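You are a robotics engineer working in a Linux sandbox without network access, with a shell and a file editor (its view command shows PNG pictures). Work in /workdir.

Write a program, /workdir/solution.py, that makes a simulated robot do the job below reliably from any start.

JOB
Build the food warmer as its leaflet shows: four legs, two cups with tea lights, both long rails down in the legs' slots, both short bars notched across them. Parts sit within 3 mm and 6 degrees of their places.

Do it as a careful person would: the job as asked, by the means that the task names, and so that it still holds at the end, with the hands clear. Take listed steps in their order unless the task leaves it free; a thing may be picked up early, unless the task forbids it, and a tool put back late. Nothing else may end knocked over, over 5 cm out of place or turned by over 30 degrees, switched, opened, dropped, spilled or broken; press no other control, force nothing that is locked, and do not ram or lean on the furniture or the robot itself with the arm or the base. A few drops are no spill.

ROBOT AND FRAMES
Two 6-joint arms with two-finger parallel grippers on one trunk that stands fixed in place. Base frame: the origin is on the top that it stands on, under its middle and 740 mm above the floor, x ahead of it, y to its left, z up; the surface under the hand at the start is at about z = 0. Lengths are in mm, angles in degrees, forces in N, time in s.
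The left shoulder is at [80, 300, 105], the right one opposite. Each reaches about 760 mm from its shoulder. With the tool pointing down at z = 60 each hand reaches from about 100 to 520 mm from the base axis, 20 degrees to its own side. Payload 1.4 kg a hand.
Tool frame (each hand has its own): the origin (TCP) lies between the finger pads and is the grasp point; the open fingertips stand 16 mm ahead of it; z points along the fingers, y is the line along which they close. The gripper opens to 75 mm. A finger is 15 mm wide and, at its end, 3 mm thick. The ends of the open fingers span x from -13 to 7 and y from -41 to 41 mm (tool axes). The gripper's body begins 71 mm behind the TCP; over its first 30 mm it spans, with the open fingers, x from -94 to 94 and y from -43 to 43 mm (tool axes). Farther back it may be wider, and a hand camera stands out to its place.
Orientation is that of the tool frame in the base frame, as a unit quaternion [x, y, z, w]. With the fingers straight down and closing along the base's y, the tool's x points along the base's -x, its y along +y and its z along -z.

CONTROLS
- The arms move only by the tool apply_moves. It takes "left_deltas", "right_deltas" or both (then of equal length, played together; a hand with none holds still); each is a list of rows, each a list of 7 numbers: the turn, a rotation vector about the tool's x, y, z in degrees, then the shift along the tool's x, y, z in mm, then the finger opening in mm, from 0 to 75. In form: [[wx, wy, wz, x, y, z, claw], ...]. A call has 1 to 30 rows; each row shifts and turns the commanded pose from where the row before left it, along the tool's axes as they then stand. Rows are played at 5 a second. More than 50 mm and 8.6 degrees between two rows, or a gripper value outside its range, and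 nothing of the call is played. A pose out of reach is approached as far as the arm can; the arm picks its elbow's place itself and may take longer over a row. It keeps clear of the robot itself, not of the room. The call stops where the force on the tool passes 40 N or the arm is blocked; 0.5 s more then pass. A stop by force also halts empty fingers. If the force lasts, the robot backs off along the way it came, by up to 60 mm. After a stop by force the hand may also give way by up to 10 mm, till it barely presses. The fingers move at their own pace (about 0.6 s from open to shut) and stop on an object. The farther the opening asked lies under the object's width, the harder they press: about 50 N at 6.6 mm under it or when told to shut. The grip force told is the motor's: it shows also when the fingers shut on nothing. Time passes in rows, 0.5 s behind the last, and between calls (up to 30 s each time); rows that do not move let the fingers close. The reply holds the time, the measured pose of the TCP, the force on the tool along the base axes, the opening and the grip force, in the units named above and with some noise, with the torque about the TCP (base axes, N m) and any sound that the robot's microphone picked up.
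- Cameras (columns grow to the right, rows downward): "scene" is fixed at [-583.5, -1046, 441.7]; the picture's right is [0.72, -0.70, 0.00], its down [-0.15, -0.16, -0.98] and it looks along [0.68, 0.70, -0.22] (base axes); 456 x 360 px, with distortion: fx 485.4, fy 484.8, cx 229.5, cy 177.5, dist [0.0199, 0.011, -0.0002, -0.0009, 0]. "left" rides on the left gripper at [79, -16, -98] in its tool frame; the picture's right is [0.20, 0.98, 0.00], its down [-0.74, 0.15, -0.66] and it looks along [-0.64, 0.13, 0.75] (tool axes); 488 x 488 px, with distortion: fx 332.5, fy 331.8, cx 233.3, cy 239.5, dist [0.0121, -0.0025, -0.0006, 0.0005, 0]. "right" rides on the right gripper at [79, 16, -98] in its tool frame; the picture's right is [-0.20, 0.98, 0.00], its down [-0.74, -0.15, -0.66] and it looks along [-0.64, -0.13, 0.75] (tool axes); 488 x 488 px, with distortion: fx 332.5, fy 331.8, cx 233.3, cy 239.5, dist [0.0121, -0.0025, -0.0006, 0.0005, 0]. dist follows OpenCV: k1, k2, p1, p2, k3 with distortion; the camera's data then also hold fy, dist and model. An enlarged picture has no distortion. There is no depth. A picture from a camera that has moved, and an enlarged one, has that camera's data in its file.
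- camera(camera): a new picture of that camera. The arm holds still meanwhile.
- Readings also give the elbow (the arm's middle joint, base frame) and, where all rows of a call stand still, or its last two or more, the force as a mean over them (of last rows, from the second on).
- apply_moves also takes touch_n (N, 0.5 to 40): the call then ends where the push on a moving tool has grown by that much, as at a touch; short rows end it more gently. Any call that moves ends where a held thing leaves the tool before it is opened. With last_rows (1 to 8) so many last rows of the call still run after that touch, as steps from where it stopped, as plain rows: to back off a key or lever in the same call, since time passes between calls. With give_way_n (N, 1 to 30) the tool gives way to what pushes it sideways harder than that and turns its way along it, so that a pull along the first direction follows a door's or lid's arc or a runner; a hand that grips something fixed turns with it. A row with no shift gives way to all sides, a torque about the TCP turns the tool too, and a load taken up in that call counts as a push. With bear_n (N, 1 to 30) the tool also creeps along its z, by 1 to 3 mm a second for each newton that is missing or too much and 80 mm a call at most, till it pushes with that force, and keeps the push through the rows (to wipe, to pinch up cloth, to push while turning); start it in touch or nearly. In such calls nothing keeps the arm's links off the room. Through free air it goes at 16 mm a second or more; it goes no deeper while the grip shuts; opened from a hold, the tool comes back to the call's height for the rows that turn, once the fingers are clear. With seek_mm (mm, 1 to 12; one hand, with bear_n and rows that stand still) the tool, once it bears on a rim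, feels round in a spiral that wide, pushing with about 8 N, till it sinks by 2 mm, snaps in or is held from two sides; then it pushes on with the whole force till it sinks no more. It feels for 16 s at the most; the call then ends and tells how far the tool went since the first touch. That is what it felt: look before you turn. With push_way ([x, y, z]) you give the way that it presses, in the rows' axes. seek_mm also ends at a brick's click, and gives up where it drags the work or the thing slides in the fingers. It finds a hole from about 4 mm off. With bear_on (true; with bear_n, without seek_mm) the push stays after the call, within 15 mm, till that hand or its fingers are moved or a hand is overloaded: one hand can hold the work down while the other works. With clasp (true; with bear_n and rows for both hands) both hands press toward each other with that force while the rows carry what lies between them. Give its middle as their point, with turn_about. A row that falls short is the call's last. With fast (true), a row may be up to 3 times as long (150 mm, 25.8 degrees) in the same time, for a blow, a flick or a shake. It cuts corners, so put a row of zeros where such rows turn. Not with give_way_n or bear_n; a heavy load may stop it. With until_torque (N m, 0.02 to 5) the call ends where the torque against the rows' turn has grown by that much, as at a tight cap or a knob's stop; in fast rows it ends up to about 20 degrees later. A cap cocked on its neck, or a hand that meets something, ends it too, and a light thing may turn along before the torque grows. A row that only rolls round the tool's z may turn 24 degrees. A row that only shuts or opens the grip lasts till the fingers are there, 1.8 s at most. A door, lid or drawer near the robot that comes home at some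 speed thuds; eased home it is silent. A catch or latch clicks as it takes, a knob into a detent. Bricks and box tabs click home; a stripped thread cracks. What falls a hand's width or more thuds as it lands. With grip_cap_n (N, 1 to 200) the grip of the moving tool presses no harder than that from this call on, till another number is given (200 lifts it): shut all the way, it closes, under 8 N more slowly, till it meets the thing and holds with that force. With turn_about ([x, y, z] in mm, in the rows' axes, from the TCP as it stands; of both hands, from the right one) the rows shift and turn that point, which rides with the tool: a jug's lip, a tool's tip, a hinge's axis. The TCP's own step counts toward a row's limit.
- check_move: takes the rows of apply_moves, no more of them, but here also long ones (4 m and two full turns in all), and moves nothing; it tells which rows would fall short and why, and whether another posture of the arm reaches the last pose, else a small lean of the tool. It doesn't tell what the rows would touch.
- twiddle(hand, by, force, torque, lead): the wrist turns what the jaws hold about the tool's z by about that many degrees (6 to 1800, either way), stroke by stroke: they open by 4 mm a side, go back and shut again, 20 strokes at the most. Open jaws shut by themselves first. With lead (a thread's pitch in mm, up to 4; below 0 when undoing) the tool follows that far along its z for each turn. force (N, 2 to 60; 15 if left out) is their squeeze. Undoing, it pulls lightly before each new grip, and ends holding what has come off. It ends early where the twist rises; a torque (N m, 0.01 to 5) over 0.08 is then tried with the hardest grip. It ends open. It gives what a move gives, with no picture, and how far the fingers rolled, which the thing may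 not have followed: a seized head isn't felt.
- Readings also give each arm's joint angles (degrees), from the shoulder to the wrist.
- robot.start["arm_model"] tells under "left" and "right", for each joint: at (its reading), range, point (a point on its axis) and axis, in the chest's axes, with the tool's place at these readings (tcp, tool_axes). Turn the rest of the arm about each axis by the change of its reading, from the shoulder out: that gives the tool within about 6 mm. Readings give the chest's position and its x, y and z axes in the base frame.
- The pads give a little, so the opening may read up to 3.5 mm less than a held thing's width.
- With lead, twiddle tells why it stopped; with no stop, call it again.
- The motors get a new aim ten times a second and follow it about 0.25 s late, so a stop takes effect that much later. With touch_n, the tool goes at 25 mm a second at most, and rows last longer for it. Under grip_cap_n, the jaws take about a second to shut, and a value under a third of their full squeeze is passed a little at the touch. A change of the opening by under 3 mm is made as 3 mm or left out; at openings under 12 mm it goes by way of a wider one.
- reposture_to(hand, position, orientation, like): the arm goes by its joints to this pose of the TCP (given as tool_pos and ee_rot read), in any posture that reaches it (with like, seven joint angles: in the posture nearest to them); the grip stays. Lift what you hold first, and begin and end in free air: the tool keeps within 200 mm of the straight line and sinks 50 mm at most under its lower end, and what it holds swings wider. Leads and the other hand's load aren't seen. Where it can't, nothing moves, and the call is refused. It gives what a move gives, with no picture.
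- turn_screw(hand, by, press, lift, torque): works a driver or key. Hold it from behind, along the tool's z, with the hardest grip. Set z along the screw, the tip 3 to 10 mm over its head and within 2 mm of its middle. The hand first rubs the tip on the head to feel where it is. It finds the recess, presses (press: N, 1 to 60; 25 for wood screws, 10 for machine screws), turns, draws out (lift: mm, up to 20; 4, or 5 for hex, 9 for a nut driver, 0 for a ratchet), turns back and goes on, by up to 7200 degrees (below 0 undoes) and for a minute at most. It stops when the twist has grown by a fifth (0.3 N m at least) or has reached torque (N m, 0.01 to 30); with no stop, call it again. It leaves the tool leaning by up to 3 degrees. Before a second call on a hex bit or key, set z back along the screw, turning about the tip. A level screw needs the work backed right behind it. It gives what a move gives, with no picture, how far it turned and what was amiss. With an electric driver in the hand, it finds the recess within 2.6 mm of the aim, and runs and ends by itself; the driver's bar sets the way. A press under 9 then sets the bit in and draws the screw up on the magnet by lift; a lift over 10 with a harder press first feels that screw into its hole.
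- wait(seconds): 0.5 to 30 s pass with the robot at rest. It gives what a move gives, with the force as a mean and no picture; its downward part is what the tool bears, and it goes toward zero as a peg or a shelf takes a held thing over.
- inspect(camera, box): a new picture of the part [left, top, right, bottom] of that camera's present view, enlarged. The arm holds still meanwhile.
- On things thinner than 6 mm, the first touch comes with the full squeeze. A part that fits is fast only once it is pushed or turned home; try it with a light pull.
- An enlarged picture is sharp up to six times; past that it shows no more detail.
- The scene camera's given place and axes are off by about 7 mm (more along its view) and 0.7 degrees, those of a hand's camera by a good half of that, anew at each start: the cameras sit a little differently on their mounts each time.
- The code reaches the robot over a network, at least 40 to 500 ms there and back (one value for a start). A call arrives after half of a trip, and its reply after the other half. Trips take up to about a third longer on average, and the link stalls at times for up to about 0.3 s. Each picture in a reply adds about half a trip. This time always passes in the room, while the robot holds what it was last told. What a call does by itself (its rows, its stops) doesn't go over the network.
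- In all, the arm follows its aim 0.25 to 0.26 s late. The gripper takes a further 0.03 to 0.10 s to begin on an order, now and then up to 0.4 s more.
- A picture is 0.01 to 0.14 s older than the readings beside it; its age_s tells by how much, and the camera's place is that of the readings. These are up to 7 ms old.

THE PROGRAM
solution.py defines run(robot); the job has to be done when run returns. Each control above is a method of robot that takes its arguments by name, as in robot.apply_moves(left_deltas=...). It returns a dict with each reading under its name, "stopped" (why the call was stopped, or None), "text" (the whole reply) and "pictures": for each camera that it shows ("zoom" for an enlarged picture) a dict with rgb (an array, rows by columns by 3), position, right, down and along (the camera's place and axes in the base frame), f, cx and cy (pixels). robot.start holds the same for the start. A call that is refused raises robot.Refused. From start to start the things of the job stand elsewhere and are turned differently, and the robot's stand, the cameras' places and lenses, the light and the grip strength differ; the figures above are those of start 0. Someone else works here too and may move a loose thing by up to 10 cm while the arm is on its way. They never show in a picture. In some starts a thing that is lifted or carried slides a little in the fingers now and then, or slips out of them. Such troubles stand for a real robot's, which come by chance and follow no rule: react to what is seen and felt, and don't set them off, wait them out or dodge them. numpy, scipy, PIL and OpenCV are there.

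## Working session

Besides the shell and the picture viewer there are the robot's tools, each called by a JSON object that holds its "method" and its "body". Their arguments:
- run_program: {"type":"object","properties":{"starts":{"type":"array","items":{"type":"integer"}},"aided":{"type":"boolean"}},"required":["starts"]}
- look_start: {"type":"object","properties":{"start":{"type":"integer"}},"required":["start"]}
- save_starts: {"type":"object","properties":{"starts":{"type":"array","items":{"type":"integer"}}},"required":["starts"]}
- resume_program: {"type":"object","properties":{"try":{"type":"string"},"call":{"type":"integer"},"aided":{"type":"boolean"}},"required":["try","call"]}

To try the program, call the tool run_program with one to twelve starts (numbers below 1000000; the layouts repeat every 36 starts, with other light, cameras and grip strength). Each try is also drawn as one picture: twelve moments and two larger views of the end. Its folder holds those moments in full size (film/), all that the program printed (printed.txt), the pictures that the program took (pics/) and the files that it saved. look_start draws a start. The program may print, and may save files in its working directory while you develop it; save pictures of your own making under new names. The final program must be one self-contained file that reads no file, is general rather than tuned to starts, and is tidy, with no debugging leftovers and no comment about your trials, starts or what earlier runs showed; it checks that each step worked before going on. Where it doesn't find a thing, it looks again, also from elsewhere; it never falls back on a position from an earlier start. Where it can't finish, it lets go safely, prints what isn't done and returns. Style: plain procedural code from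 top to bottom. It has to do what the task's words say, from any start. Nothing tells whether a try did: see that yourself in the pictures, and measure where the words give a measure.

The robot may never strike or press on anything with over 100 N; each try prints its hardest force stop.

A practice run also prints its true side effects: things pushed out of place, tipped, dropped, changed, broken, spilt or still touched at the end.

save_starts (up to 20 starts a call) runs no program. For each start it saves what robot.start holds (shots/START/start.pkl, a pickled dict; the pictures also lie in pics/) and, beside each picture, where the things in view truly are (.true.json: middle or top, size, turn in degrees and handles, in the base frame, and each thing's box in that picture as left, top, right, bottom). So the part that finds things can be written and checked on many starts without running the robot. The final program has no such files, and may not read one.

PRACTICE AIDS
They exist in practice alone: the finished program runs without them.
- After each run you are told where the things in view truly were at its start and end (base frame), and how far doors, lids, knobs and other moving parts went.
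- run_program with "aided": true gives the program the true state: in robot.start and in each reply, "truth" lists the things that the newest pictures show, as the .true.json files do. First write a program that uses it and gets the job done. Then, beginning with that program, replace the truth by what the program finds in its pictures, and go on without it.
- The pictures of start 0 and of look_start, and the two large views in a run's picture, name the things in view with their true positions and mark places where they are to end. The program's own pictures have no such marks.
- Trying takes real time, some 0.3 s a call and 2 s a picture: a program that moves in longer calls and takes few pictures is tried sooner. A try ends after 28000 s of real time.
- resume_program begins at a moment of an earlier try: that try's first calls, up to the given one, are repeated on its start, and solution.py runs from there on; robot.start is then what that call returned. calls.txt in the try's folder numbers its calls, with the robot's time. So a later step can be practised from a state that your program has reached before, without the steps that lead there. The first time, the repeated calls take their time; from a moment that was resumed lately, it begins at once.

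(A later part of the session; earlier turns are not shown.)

{"method": "run_program", "body": {"starts": [120,121,122,123,124,125,126,127,128,129,130,131], "aided": true}}

```text
start 120: the program ran to its end; ended at 1106 s after 536 calls; force stops 0; side effects: none; picture: runs/039_start120/film.png
truly, at the start (base frame, mm): cast iron warmer base middle [280.0, 49.0, 18.0], turned -96.0 degrees; slotted brass leg middle [379.0, 281.0, 52.0], turned -96.0 degrees; slotted brass leg middle [443.0, 274.0, 52.0], turned -6.0 degrees; slotted brass leg middle [372.0, 217.0, 52.0], turned -6.0 degrees; slotted brass leg middle [436.0, 210.0, 52.0], turned -96.0 degrees; long steel rail middle [394.0, -271.0, 12.0], turned -100.0 degrees; short copper bar middle [173.0, -254.0, 20.0], turned -80.0 degrees; red candle cup middle [291.0, 265.0, 10.0], turned -128.0 degrees; tea light middle [320.0, 362.0, 12.0], turned -26.0 degrees; long steel rail middle [291.0, -233.0, 20.0], turned -80.0 degrees; short copper bar middle [213.0, -247.0, 20.0], turned -80.0 degrees; red candle cup middle [518.0, -5.0, 10.0], turned -166.0 degrees; tea light middle [527.0, 110.0, 12.0], turned 19.0 degrees; leg rack middle [407.0, 245.0, 14.0], turned -96.0 degrees; warmer leaflet middle [582.0, -293.0, 133.0], turned -89.0 degrees; bar rack middle [232.0, -243.0, 9.0], turned -80.0 degrees
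truly, at the end (base frame, mm): cast iron warmer base middle [280.0, 49.0, 18.0], turned -96.0 degrees; slotted brass leg middle [215.0, -36.0, 57.0], turned -96.0 degrees; slotted brass leg middle [345.0, 132.0, 57.0], turned -95.0 degrees; slotted brass leg middle [327.0, -47.0, 57.0], turned -96.0 degrees; slotted brass leg middle [234.0, 144.0, 57.0], turned -96.0 degrees; long steel rail middle [225.0, 54.0, 94.0], turned -96.0 degrees; short copper bar middle [276.0, 7.0, 94.0], turned -6.0 degrees; red candle cup middle [275.0, 9.0, 23.0], turned 136.0 degrees; tea light middle [275.0, 10.0, 30.0], turned -91.0 degrees; long steel rail middle [336.0, 42.0, 94.0], turned -96.0 degrees; short copper bar middle [285.0, 90.0, 94.0], turned -6.0 degrees; red candle cup middle [285.0, 88.0, 23.0], turned -125.0 degrees; tea light middle [285.0, 87.0, 30.0], turned 13.0 degrees; square post middle [435.0, -545.0, 104.0], turned -90.0 degrees; square post middle [435.0, -645.0, 104.0], turned -90.0 degrees; round plunger rod middle [435.0, -595.0, 72.0], turned -90.0 degrees
truly, parts that move: third window handle turns from 0 (shut) to 90 (open) degrees: 0 at the start, 0 to 0 on the way, 0 at the end; brown pizza box lid flap turns from 90 (shut) to 0 (open) degrees: 0 at the start, 0 to 0 on the way, 0 at the end
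The food warmer is built.

start 121: the program ran to its end; ended at 1369 s after 608 calls; force stops 0; side effects: none; picture: runs/039_start121/film.png
truly, at the start (base frame, mm): cast iron warmer base middle [299.0, -49.0, 18.0], turned -110.0 degrees; slotted brass leg middle [338.0, 244.0, 52.0], turned -64.0 degrees; slotted brass leg middle [396.0, 271.0, 52.0], turned 26.0 degrees; slotted brass leg middle [366.0, 186.0, 52.0], turned 26.0 degrees; slotted brass leg middle [423.0, 214.0, 52.0], turned -64.0 degrees; long steel rail middle [163.0, -132.0, 12.0], turned -92.0 degrees; short copper bar middle [226.0, -315.0, 20.0], turned -84.0 degrees; long steel rail middle [399.0, -353.0, 12.0], turned -91.0 degrees; short copper bar middle [266.0, -311.0, 20.0], turned -84.0 degrees; red candle cup middle [64.0, -143.0, 10.0], turned -99.0 degrees; tea light middle [502.0, 124.0, 12.0], turned 84.0 degrees; leg rack middle [381.0, 229.0, 14.0], turned -64.0 degrees; warmer leaflet middle [533.0, -365.0, 133.0], turned -90.0 degrees; bar rack middle [286.0, -309.0, 9.0], turned -84.0 degrees; white nozzle middle [261.0, -536.0, 28.0], turned -90.0 degrees; nozzle cradle middle [271.0, -535.0, 14.0], turned -90.0 degrees
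truly, at the end (base frame, mm): cast iron warmer base middle [299.0, -49.0, 18.0], turned -110.0 degrees; slotted brass leg middle [216.0, -115.0, 57.0], turned -110.0 degrees; slotted brass leg middle [278.0, 54.0, 57.0], turned -110.0 degrees; slotted brass leg middle [321.0, -154.0, 57.0], turned 70.0 degrees; slotted brass leg middle [383.0, 15.0, 57.0], turned -110.0 degrees; long steel rail middle [247.0, -31.0, 94.0], turned -110.0 degrees; short copper bar middle [314.0, -11.0, 94.0], turned -20.0 degrees; red candle cup middle [285.0, -86.0, 23.0], turned -38.0 degrees; tea light middle [313.0, -14.0, 30.0], turned -54.0 degrees; long steel rail middle [352.0, -70.0, 94.0], turned 70.0 degrees; short copper bar middle [285.0, -90.0, 94.0], turned -20.0 degrees; red candle cup middle [313.0, -13.0, 23.0], turned -104.0 degrees; tea light middle [285.0, -86.0, 30.0], turned 132.0 degrees; square post middle [385.0, -595.0, 104.0], turned -90.0 degrees; third window handle middle [679.0, 456.0, 537.0], turned to 0.0 degrees (shut 0.0, open 90.0); round plunger rod middle [385.0, -645.0, 72.0], turned -90.0 degrees
truly, parts that move: third window handle turns from 0 (shut) to 90 (open) degrees: 0 at the start, 0 to 0 on the way, 0 at the end; brown pizza box lid flap turns from 90 (shut) to 0 (open) degrees: 0 at the start, 0 to 0 on the way, 0 at the end
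a light is no longer where it was
a rail does not go in
The food warmer is built.

start 122: the program ran to its end; ended at 1490 s after 661 calls; force stops 0; side effects: none; picture: runs/039_start122/film.png
truly, at the start (base frame, mm): cast iron warmer base middle [308.0, 11.0, 18.0], turned -90.0 degrees; slotted brass leg middle [373.0, 245.0, 52.0], turned -97.0 degrees; slotted brass leg middle [436.0, 237.0, 52.0], turned -7.0 degrees; slotted brass leg middle [365.0, 181.0, 52.0], turned -7.0 degrees; slotted brass leg middle [429.0, 174.0, 52.0], turned -97.0 degrees; long steel rail middle [365.0, -266.0, 20.0], turned -94.0 degrees; short copper bar middle [162.0, -195.0, 12.0], turned 106.0 degrees; tea light middle [248.0, 223.0, 12.0], turned 179.0 degrees; long steel rail middle [449.0, -245.0, 7.0], turned -104.0 degrees; short copper bar middle [325.0, -263.0, 20.0], turned -94.0 degrees; red candle cup middle [503.0, 60.0, 10.0], turned 173.0 degrees; tea light middle [150.0, 67.0, 12.0], turned 46.0 degrees; bar rack middle [345.0, -265.0, 9.0], turned -94.0 degrees; leg rack middle [401.0, 209.0, 14.0], turned -97.0 degrees; warmer leaflet middle [583.0, -315.0, 133.0], turned -90.0 degrees; white nozzle middle [311.0, -486.0, 28.0], turned -90.0 degrees
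truly, at the end (base frame, mm): cast iron warmer base middle [308.0, 11.0, 18.0], turned -90.0 degrees; slotted brass leg middle [251.0, 101.0, 57.0], turned -90.0 degrees; slotted brass leg middle [365.0, -78.0, 57.0], turned -90.0 degrees; slotted brass leg middle [363.0, 102.0, 57.0], turned -90.0 degrees; slotted brass leg middle [252.0, -79.0, 57.0], turned -90.0 degrees; long steel rail middle [364.0, 11.0, 94.0], turned 90.0 degrees; short copper bar middle [308.0, -32.0, 94.0], turned -179.0 degrees; red candle cup middle [308.0, -28.0, 23.0], turned -168.0 degrees; tea light middle [307.0, -27.0, 30.0], turned 119.0 degrees; long steel rail middle [251.0, 10.0, 94.0], turned 91.0 degrees; short copper bar middle [308.0, 53.0, 94.0], turned -179.0 degrees; red candle cup middle [308.0, 51.0, 23.0], turned 160.0 degrees; tea light middle [308.0, 50.0, 30.0], turned 31.0 degrees; square post middle [435.0, -545.0, 104.0], turned -90.0 degrees; square post middle [435.0, -645.0, 104.0], turned -90.0 degrees; round plunger rod middle [435.0, -595.0, 72.0], turned -90.0 degrees
a rail does not sit in its place
the right arm did not get through: stopped in row 7 (right hand): the held thing left the tool; the commanded pose is now the measured one
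The food warmer is built.

start 123: the program ran to its end; ended at 1705 s after 832 calls; force stops 0; side effects: none; picture: runs/039_start123/film.png
truly, at the start (base frame, mm): cast iron warmer base middle [342.0, 130.0, 18.0], turned -90.0 degrees; slotted brass leg middle [378.0, 367.0, 52.0], turned -86.0 degrees; slotted brass leg middle [442.0, 372.0, 52.0], turned 4.0 degrees; slotted brass leg middle [382.0, 304.0, 52.0], turned 4.0 degrees; slotted brass leg middle [446.0, 308.0, 52.0], turned -86.0 degrees; long steel rail middle [301.0, -255.0, 12.0], turned -1.0 degrees; short copper bar middle [180.0, 138.0, 12.0], turned 126.0 degrees; red candle cup middle [303.0, 317.0, 10.0], turned 64.0 degrees; tea light middle [204.0, 250.0, 12.0], turned 178.0 degrees; long steel rail middle [454.0, -35.0, 12.0], turned -92.0 degrees; short copper bar middle [179.0, -51.0, 12.0], turned 115.0 degrees; red candle cup middle [546.0, 119.0, 10.0], turned -38.0 degrees; tea light middle [189.0, 397.0, 12.0], turned -99.0 degrees; leg rack middle [412.0, 338.0, 14.0], turned -86.0 degrees; white nozzle middle [311.0, -386.0, 28.0], turned -90.0 degrees; square post middle [435.0, -445.0, 104.0], turned -90.0 degrees
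truly, at the end (base frame, mm): cast iron warmer base middle [342.0, 130.0, 18.0], turned -90.0 degrees; slotted brass leg middle [286.0, 40.0, 57.0], turned -90.0 degrees; slotted brass leg middle [398.0, 220.0, 57.0], turned -90.0 degrees; slotted brass leg middle [286.0, 220.0, 57.0], turned -90.0 degrees; slotted brass leg middle [398.0, 40.0, 57.0], turned -90.0 degrees; long steel rail middle [286.0, 129.0, 94.0], turned 90.0 degrees; short copper bar middle [342.0, 171.0, 94.0], turned 180.0 degrees; red candle cup middle [341.0, 170.0, 23.0], turned 60.0 degrees; tea light middle [342.0, 171.0, 30.0], turned 103.0 degrees; long steel rail middle [398.0, 129.0, 94.0], turned -90.0 degrees; short copper bar middle [343.0, 87.0, 94.0], turned -180.0 degrees; red candle cup middle [343.0, 90.0, 23.0], turned -54.0 degrees; tea light middle [343.0, 91.0, 30.0], turned 142.0 degrees; square post middle [435.0, -445.0, 104.0], turned -90.0 degrees; square post middle [435.0, -545.0, 104.0], turned -90.0 degrees; round plunger rod middle [435.0, -495.0, 72.0], turned -90.0 degrees
the left arm did not get through: stopped in row 5 (left hand): the held thing left the tool; the commanded pose is now the measured one
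the left arm did not get through: it fell short
the left arm did not get through: stopped in row 6 (left hand): the held thing left the tool; the commanded pose is now the measured one
a bar does not go in
a bar does not go in
The food warmer is built.

start 124: the program ran to its end; ended at 1196 s after 555 calls; force stops 0; side effects: none; picture: runs/039_start124/film.png
truly, at the start (base frame, mm): cast iron warmer base middle [234.0, 11.0, 18.0], turned 92.0 degrees; slotted brass leg middle [392.0, 320.0, 52.0], turned -106.0 degrees; slotted brass leg middle [453.0, 303.0, 52.0], turned -16.0 degrees; slotted brass leg middle [375.0, 259.0, 52.0], turned -16.0 degrees; slotted brass leg middle [436.0, 242.0, 52.0], turned -106.0 degrees; long steel rail middle [371.0, -244.0, 20.0], turned -89.0 degrees; short copper bar middle [291.0, -244.0, 20.0], turned -89.0 degrees; red candle cup middle [499.0, 157.0, 10.0], turned -61.0 degrees; tea light middle [241.0, 270.0, 12.0], turned -112.0 degrees; long steel rail middle [500.0, -49.0, 12.0], turned -12.0 degrees; short copper bar middle [331.0, -244.0, 20.0], turned -89.0 degrees; red candle cup middle [518.0, 43.0, 10.0], turned -120.0 degrees; tea light middle [368.0, 166.0, 12.0], turned -59.0 degrees; leg rack middle [414.0, 281.0, 14.0], turned -106.0 degrees; bar rack middle [351.0, -244.0, 9.0], turned -89.0 degrees; warmer leaflet middle [583.0, -315.0, 133.0], turned -90.0 degrees
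truly, at the end (base frame, mm): cast iron warmer base middle [234.0, 11.0, 18.0], turned 92.0 degrees; slotted brass leg middle [181.0, -81.0, 57.0], turned -88.0 degrees; slotted brass leg middle [288.0, 102.0, 57.0], turned -88.0 degrees; slotted brass leg middle [293.0, -77.0, 57.0], turned -88.0 degrees; slotted brass leg middle [175.0, 99.0, 57.0], turned -88.0 degrees; long steel rail middle [178.0, 10.0, 94.0], turned 92.0 degrees; short copper bar middle [233.0, 53.0, 94.0], turned -179.0 degrees; red candle cup middle [235.0, -29.0, 23.0], turned -134.0 degrees; tea light middle [233.0, 51.0, 30.0], turned -170.0 degrees; long steel rail middle [290.0, 12.0, 94.0], turned 91.0 degrees; short copper bar middle [235.0, -31.0, 94.0], turned -179.0 degrees; red candle cup middle [232.0, 51.0, 23.0], turned -149.0 degrees; tea light middle [236.0, -30.0, 30.0], turned -15.0 degrees; square post middle [435.0, -545.0, 104.0], turned -90.0 degrees; square post middle [435.0, -645.0, 104.0], turned -90.0 degrees; white nozzle middle [311.0, -486.0, 28.0], turned -90.0 degrees
truly, parts that move: third window handle turns from 0 (shut) to 90 (open) degrees: 0 at the start, 0 to 0 on the way, 0 at the end
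the left arm did not get through: stopped in row 7 (left hand): the held thing left the tool; the commanded pose is now the measured one
The food warmer is built.

start 125: the program ran to its end; ended at 1463 s after 736 calls; force stops 0; side effects: none; picture: runs/039_start125/film.png
truly, at the start (base frame, mm): cast iron warmer base middle [458.0, 44.0, 18.0], turned -3.0 degrees; slotted brass leg middle [371.0, 306.0, 52.0], turned -99.0 degrees; slotted brass leg middle [434.0, 296.0, 52.0], turned -9.0 degrees; slotted brass leg middle [361.0, 242.0, 52.0], turned -9.0 degrees; slotted brass leg middle [424.0, 232.0, 52.0], turned -99.0 degrees; long steel rail middle [350.0, -233.0, 20.0], turned -118.0 degrees; short copper bar middle [280.0, -195.0, 20.0], turned -118.0 degrees; tea light middle [563.0, 214.0, 12.0], turned -77.0 degrees; long steel rail middle [385.0, -252.0, 20.0], turned -118.0 degrees; short copper bar middle [299.0, 105.0, 12.0], turned -99.0 degrees; red candle cup middle [180.0, -117.0, 10.0], turned 66.0 degrees; tea light middle [191.0, 44.0, 12.0], turned 6.0 degrees; leg rack middle [397.0, 269.0, 14.0], turned -99.0 degrees; bar rack middle [333.0, -223.0, 9.0], turned -118.0 degrees; warmer leaflet middle [583.0, -315.0, 133.0], turned -90.0 degrees; white nozzle middle [311.0, -486.0, 28.0], turned -90.0 degrees
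truly, at the end (base frame, mm): cast iron warmer base middle [458.0, 44.0, 18.0], turned -3.0 degrees; slotted brass leg middle [365.0, -8.0, 57.0], turned 177.0 degrees; slotted brass leg middle [550.0, 95.0, 57.0], turned -3.0 degrees; slotted brass leg middle [545.0, -16.0, 57.0], turned -3.0 degrees; slotted brass leg middle [370.0, 104.0, 57.0], turned 177.0 degrees; long steel rail middle [460.0, 100.0, 94.0], turned 177.0 degrees; short copper bar middle [499.0, 41.0, 94.0], turned -93.0 degrees; red candle cup middle [418.0, 46.0, 23.0], turned 133.0 degrees; tea light middle [418.0, 45.0, 30.0], turned -139.0 degrees; long steel rail middle [454.0, -13.0, 94.0], turned 177.0 degrees; short copper bar middle [416.0, 46.0, 94.0], turned -93.0 degrees; red candle cup middle [498.0, 41.0, 23.0], turned 108.0 degrees; tea light middle [498.0, 41.0, 30.0], turned 33.0 degrees; square post middle [435.0, -545.0, 104.0], turned -90.0 degrees; square post middle [435.0, -645.0, 104.0], turned -90.0 degrees; round plunger rod middle [435.0, -595.0, 72.0], turned -90.0 degrees
truly, parts that move: third window handle turns from 0 (shut) to 90 (open) degrees: 0 at the start, 0 to 0 on the way, 0 at the end
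a leg does not go in
The food warmer is built.

start 126: the program ran to its end; ended at 1170 s after 586 calls; force stops 0; side effects: none; picture: runs/039_start126/film.png
truly, at the start (base frame, mm): cast iron warmer base middle [424.0, 50.0, 18.0], turned -172.0 degrees; slotted brass leg middle [430.0, 255.0, 52.0], turned -79.0 degrees; slotted brass leg middle [493.0, 267.0, 52.0], turned 11.0 degrees; slotted brass leg middle [442.0, 193.0, 52.0], turned 11.0 degrees; slotted brass leg middle [505.0, 205.0, 52.0], turned -79.0 degrees; long steel rail middle [354.0, -246.0, 20.0], turned -85.0 degrees; short copper bar middle [446.0, -223.0, 12.0], turned 94.0 degrees; red candle cup middle [320.0, 343.0, 10.0], turned 59.0 degrees; tea light middle [313.0, 256.0, 12.0], turned 78.0 degrees; long steel rail middle [394.0, -243.0, 20.0], turned -85.0 degrees; short copper bar middle [200.0, -238.0, 12.0], turned -95.0 degrees; red candle cup middle [113.0, -30.0, 10.0], turned -7.0 degrees; bar rack middle [334.0, -248.0, 9.0], turned -85.0 degrees; leg rack middle [467.0, 230.0, 14.0], turned -79.0 degrees; warmer leaflet middle [583.0, -315.0, 133.0], turned -90.0 degrees; white nozzle middle [311.0, -486.0, 28.0], turned -90.0 degrees
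truly, at the end (base frame, mm): cast iron warmer base middle [424.0, 50.0, 18.0], turned -172.0 degrees; slotted brass leg middle [327.0, 92.0, 57.0], turned -172.0 degrees; slotted brass leg middle [522.0, 8.0, 57.0], turned 8.0 degrees; slotted brass leg middle [344.0, -19.0, 57.0], turned 9.0 degrees; slotted brass leg middle [505.0, 119.0, 57.0], turned -172.0 degrees; long steel rail middle [432.0, -5.0, 94.0], turned 8.0 degrees; short copper bar middle [383.0, 44.0, 94.0], turned 98.0 degrees; red candle cup middle [464.0, 57.0, 23.0], turned 21.0 degrees; tea light middle [465.0, 56.0, 30.0], turned 57.0 degrees; long steel rail middle [417.0, 106.0, 94.0], turned 8.0 degrees; short copper bar middle [466.0, 56.0, 94.0], turned -83.0 degrees; red candle cup middle [384.0, 45.0, 23.0], turned -74.0 degrees; tea light middle [385.0, 45.0, 30.0], turned -65.0 degrees; square post middle [435.0, -545.0, 104.0], turned -90.0 degrees; square post middle [435.0, -645.0, 104.0], turned -90.0 degrees; round plunger rod middle [435.0, -595.0, 72.0], turned -90.0 degrees
truly, parts that move: third window handle turns from 0 (shut) to 90 (open) degrees: 0 at the start, 0 to 0 on the way, 0 at the end; brown pizza box lid flap turns from 90 (shut) to 0 (open) degrees: 0 at the start, 0 to 0 on the way, 0 at the end
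The food warmer is built.

start 127: the program ran to its end; ended at 1290 s after 563 calls; force stops 0; side effects: none; picture: runs/039_start127/film.png
truly, at the start (base frame, mm): cast iron warmer base middle [377.0, 51.0, 18.0], turned 2.0 degrees; slotted brass leg middle [363.0, 301.0, 52.0], turned -83.0 degrees; slotted brass leg middle [427.0, 309.0, 52.0], turned 7.0 degrees; slotted brass leg middle [371.0, 238.0, 52.0], turned 7.0 degrees; slotted brass leg middle [434.0, 245.0, 52.0], turned -83.0 degrees; long steel rail middle [401.0, -265.0, 20.0], turned -80.0 degrees; short copper bar middle [210.0, 8.0, 12.0], turned -91.0 degrees; red candle cup middle [159.0, 297.0, 10.0], turned 35.0 degrees; tea light middle [152.0, 137.0, 12.0], turned -13.0 degrees; long steel rail middle [436.0, -236.0, 20.0], turned -79.0 degrees; short copper bar middle [361.0, -272.0, 20.0], turned -80.0 degrees; red candle cup middle [293.0, 358.0, 10.0], turned -86.0 degrees; tea light middle [253.0, 271.0, 12.0], turned -170.0 degrees; leg rack middle [399.0, 273.0, 14.0], turned -83.0 degrees; bar rack middle [381.0, -268.0, 9.0], turned -80.0 degrees; warmer leaflet middle [583.0, -315.0, 133.0], turned -90.0 degrees
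truly, at the end (base frame, mm): cast iron warmer base middle [377.0, 51.0, 18.0], turned 2.0 degrees; slotted brass leg middle [465.0, 110.0, 57.0], turned -177.0 degrees; slotted brass leg middle [290.0, -9.0, 57.0], turned 2.0 degrees; slotted brass leg middle [469.0, -2.0, 57.0], turned 2.0 degrees; slotted brass leg middle [285.0, 103.0, 57.0], turned -178.0 degrees; long steel rail middle [379.0, -5.0, 94.0], turned 2.0 degrees; short copper bar middle [419.0, 52.0, 94.0], turned -88.0 degrees; red candle cup middle [337.0, 49.0, 23.0], turned -142.0 degrees; tea light middle [338.0, 49.0, 30.0], turned -42.0 degrees; long steel rail middle [375.0, 107.0, 94.0], turned 2.0 degrees; short copper bar middle [335.0, 49.0, 94.0], turned 92.0 degrees; red candle cup middle [417.0, 53.0, 23.0], turned -84.0 degrees; tea light middle [417.0, 54.0, 30.0], turned 132.0 degrees; square post middle [435.0, -545.0, 104.0], turned -90.0 degrees; square post middle [435.0, -645.0, 104.0], turned -90.0 degrees; round plunger rod middle [435.0, -595.0, 72.0], turned -90.0 degrees
truly, parts that move: third window handle turns from 0 (shut) to 90 (open) degrees: 0 at the start, 0 to 0 on the way, 0 at the end; brown pizza box lid flap turns from 90 (shut) to 0 (open) degrees: 0 at the start, 0 to 0 on the way, 0 at the end
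The food warmer is built.

start 128: the program ran to its end; ended at 1091 s after 545 calls; force stops 0; side effects: none; picture: runs/039_start128/film.png
truly, at the start (base frame, mm): cast iron warmer base middle [390.0, 267.0, 18.0], turned -6.0 degrees; slotted brass leg middle [293.0, 472.0, 52.0], turned -94.0 degrees; slotted brass leg middle [357.0, 468.0, 52.0], turned -4.0 degrees; slotted brass leg middle [289.0, 408.0, 52.0], turned -4.0 degrees; long steel rail middle [181.0, 79.0, 12.0], turned -173.0 degrees; short copper bar middle [308.0, -40.0, 20.0], turned -95.0 degrees; red candle cup middle [65.0, 446.0, 10.0], turned -55.0 degrees; tea light middle [198.0, 199.0, 12.0], turned -165.0 degrees; long steel rail middle [499.0, 142.0, 12.0], turned -6.0 degrees; short copper bar middle [348.0, -43.0, 20.0], turned -95.0 degrees; red candle cup middle [280.0, 561.0, 10.0], turned -34.0 degrees; tea light middle [172.0, 454.0, 12.0], turned 85.0 degrees; white nozzle middle [311.0, -286.0, 28.0], turned -90.0 degrees; square post middle [435.0, -345.0, 104.0], turned -90.0 degrees; nozzle cradle middle [321.0, -285.0, 14.0], turned -90.0 degrees; round plunger rod middle [435.0, -395.0, 72.0], turned -90.0 degrees
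truly, at the end (base frame, mm): cast iron warmer base middle [390.0, 267.0, 18.0], turned -6.0 degrees; slotted brass leg middle [474.0, 203.0, 57.0], turned 175.0 degrees; slotted brass leg middle [306.0, 332.0, 57.0], turned -6.0 degrees; slotted brass leg middle [485.0, 314.0, 57.0], turned -6.0 degrees; slotted brass leg middle [295.0, 220.0, 57.0], turned 174.0 degrees; long steel rail middle [384.0, 211.0, 94.0], turned 174.0 degrees; short copper bar middle [432.0, 263.0, 94.0], turned 84.0 degrees; red candle cup middle [349.0, 271.0, 23.0], turned 149.0 degrees; tea light middle [350.0, 271.0, 30.0], turned 174.0 degrees; long steel rail middle [397.0, 323.0, 94.0], turned -6.0 degrees; short copper bar middle [349.0, 271.0, 94.0], turned 83.0 degrees; red candle cup middle [430.0, 264.0, 23.0], turned -70.0 degrees; tea light middle [431.0, 264.0, 30.0], turned -11.0 degrees; square post middle [435.0, -445.0, 104.0], turned -90.0 degrees; square post middle [435.0, -345.0, 104.0], turned -90.0 degrees; round plunger rod middle [435.0, -395.0, 72.0], turned -90.0 degrees
truly, parts that move: brown pizza box lid flap turns from 90 (shut) to 0 (open) degrees: 0 at the start, 0 to 0 on the way, 0 at the end
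The food warmer is built.

start 129: the program ran to its end; ended at 1049 s after 535 calls; force stops 0; side effects: none; picture: runs/039_start129/film.png
truly, at the start (base frame, mm): cast iron warmer base middle [286.0, 132.0, 18.0], turned -159.0 degrees; slotted brass leg middle [491.0, 231.0, 52.0], turned -62.0 degrees; slotted brass leg middle [548.0, 260.0, 52.0], turned 28.0 degrees; slotted brass leg middle [520.0, 174.0, 52.0], turned 28.0 degrees; slotted brass leg middle [577.0, 204.0, 52.0], turned -62.0 degrees; long steel rail middle [452.0, -39.0, 12.0], turned 89.0 degrees; red candle cup middle [415.0, 417.0, 10.0], turned -110.0 degrees; tea light middle [373.0, 346.0, 12.0], turned 158.0 degrees; long steel rail middle [414.0, -216.0, 17.0], turned -84.0 degrees; short copper bar middle [325.0, -133.0, 20.0], turned -83.0 degrees; red candle cup middle [169.0, 437.0, 10.0], turned -21.0 degrees; tea light middle [224.0, 300.0, 12.0], turned 167.0 degrees; white nozzle middle [311.0, -386.0, 28.0], turned -90.0 degrees; square post middle [435.0, -445.0, 104.0], turned -90.0 degrees; nozzle cradle middle [321.0, -385.0, 14.0], turned -90.0 degrees; leg rack middle [534.0, 217.0, 14.0], turned -62.0 degrees
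truly, at the end (base frame, mm): cast iron warmer base middle [286.0, 132.0, 18.0], turned -159.0 degrees; slotted brass leg middle [391.0, 112.0, 57.0], turned 21.0 degrees; slotted brass leg middle [223.0, 47.0, 57.0], turned 21.0 degrees; slotted brass leg middle [350.0, 217.0, 57.0], turned 21.0 degrees; slotted brass leg middle [182.0, 151.0, 57.0], turned 21.0 degrees; long steel rail middle [266.0, 184.0, 94.0], turned 21.0 degrees; short copper bar middle [247.0, 117.0, 94.0], turned -69.0 degrees; red candle cup middle [323.0, 146.0, 23.0], turned -133.0 degrees; tea light middle [323.0, 145.0, 30.0], turned 75.0 degrees; long steel rail middle [307.0, 80.0, 94.0], turned 21.0 degrees; short copper bar middle [326.0, 148.0, 94.0], turned -69.0 degrees; red candle cup middle [249.0, 116.0, 23.0], turned -60.0 degrees; tea light middle [249.0, 116.0, 30.0], turned 68.0 degrees; square post middle [435.0, -445.0, 104.0], turned -90.0 degrees; square post middle [435.0, -545.0, 104.0], turned -90.0 degrees; round plunger rod middle [435.0, -495.0, 72.0], turned -90.0 degrees
truly, parts that move: brown pizza box lid flap turns from 90 (shut) to 0 (open) degrees: 0 at the start, 0 to 0 on the way, 0 at the end
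The food warmer is built.

start 130: the program ran to its end; ended at 1045 s after 540 calls; force stops 0; side effects: none; picture: runs/039_start130/film.png
truly, at the start (base frame, mm): cast iron warmer base middle [349.0, 382.0, 18.0], turned 172.0 degrees; slotted brass leg middle [246.0, 644.0, 52.0], turned -76.0 degrees; slotted brass leg middle [308.0, 659.0, 52.0], turned 14.0 degrees; slotted brass leg middle [262.0, 582.0, 52.0], turned 14.0 degrees; slotted brass leg middle [324.0, 597.0, 52.0], turned -76.0 degrees; long steel rail middle [341.0, 147.0, 20.0], turned -110.0 degrees; short copper bar middle [75.0, 122.0, 12.0], turned 138.0 degrees; red candle cup middle [172.0, 313.0, 10.0], turned 23.0 degrees; tea light middle [83.0, 561.0, 12.0], turned -152.0 degrees; long steel rail middle [379.0, 133.0, 20.0], turned -110.0 degrees; short copper bar middle [304.0, 160.0, 20.0], turned -110.0 degrees; red candle cup middle [97.0, 705.0, 10.0], turned -101.0 degrees; tea light middle [110.0, 444.0, 12.0], turned 7.0 degrees; square post middle [385.0, -295.0, 104.0], turned -90.0 degrees; round plunger rod middle [385.0, -245.0, 72.0], turned -90.0 degrees; square post middle [385.0, -195.0, 104.0], turned -90.0 degrees
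truly, at the end (base frame, mm): cast iron warmer base middle [349.0, 382.0, 18.0], turned 172.0 degrees; slotted brass leg middle [268.0, 450.0, 57.0], turned 172.0 degrees; slotted brass leg middle [431.0, 315.0, 57.0], turned -8.0 degrees; slotted brass leg middle [253.0, 340.0, 57.0], turned -8.0 degrees; slotted brass leg middle [447.0, 426.0, 57.0], turned -8.0 degrees; long steel rail middle [357.0, 439.0, 94.0], turned -8.0 degrees; short copper bar middle [392.0, 377.0, 94.0], turned -98.0 degrees; red candle cup middle [309.0, 388.0, 23.0], turned -43.0 degrees; tea light middle [388.0, 375.0, 30.0], turned 148.0 degrees; long steel rail middle [343.0, 327.0, 94.0], turned -8.0 degrees; short copper bar middle [309.0, 389.0, 94.0], turned 82.0 degrees; red candle cup middle [388.0, 376.0, 23.0], turned -164.0 degrees; tea light middle [310.0, 387.0, 30.0], turned -106.0 degrees; square post middle [385.0, -295.0, 104.0], turned -90.0 degrees; stuffer base middle [312.0, -470.0, 37.0], turned -90.0 degrees; stuffer leaflet middle [546.0, -510.0, 133.0], turned -90.0 degrees
The food warmer is built.

start 131: the program ran to its end; ended at 1321 s after 587 calls; force stops 0; side effects: none; picture: runs/039_start131/film.png
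truly, at the start (base frame, mm): cast iron warmer base middle [358.0, 37.0, 18.0], turned -2.0 degrees; slotted brass leg middle [356.0, 256.0, 52.0], turned -61.0 degrees; slotted brass leg middle [411.0, 287.0, 52.0], turned 29.0 degrees; slotted brass leg middle [387.0, 200.0, 52.0], turned 29.0 degrees; slotted brass leg middle [443.0, 231.0, 52.0], turned -61.0 degrees; long steel rail middle [154.0, -203.0, 12.0], turned 105.0 degrees; short copper bar middle [449.0, -317.0, 12.0], turned -97.0 degrees; red candle cup middle [554.0, 145.0, 10.0], turned -161.0 degrees; tea light middle [262.0, 238.0, 12.0], turned 172.0 degrees; long steel rail middle [402.0, -235.0, 20.0], turned -90.0 degrees; short copper bar middle [322.0, -235.0, 20.0], turned -90.0 degrees; red candle cup middle [136.0, 186.0, 10.0], turned 175.0 degrees; tea light middle [194.0, 120.0, 12.0], turned 28.0 degrees; leg rack middle [399.0, 244.0, 14.0], turned -61.0 degrees; bar rack middle [342.0, -235.0, 9.0], turned -90.0 degrees; warmer leaflet middle [583.0, -315.0, 133.0], turned -90.0 degrees
truly, at the end (base frame, mm): cast iron warmer base middle [358.0, 37.0, 18.0], turned -2.0 degrees; slotted brass leg middle [266.0, -16.0, 57.0], turned -2.0 degrees; slotted brass leg middle [446.0, -23.0, 57.0], turned -2.0 degrees; slotted brass leg middle [271.0, 96.0, 57.0], turned -3.0 degrees; slotted brass leg middle [451.0, 89.0, 57.0], turned 178.0 degrees; long steel rail middle [356.0, -20.0, 94.0], turned 178.0 degrees; short copper bar middle [400.0, 35.0, 94.0], turned 88.0 degrees; red candle cup middle [398.0, 34.0, 23.0], turned -179.0 degrees; tea light middle [317.0, 38.0, 30.0], turned 95.0 degrees; long steel rail middle [360.0, 93.0, 94.0], turned -2.0 degrees; short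 copper bar middle [316.0, 38.0, 94.0], turned -92.0 degrees; red candle cup middle [317.0, 38.0, 23.0], turned 127.0 degrees; tea light middle [399.0, 34.0, 30.0], turned -35.0 degrees; square post middle [435.0, -545.0, 104.0], turned -90.0 degrees; square post middle [435.0, -645.0, 104.0], turned -90.0 degrees; round plunger rod middle [435.0, -595.0, 72.0], turned -90.0 degrees
truly, parts that move: third window handle turns from 0 (shut) to 90 (open) degrees: 0 at the start, 0 to 0 on the way, 0 at the end
the right arm did not get through: stopped in row 6 (right hand): the held thing left the tool; the commanded pose is now the measured one
The food warmer is built.
```

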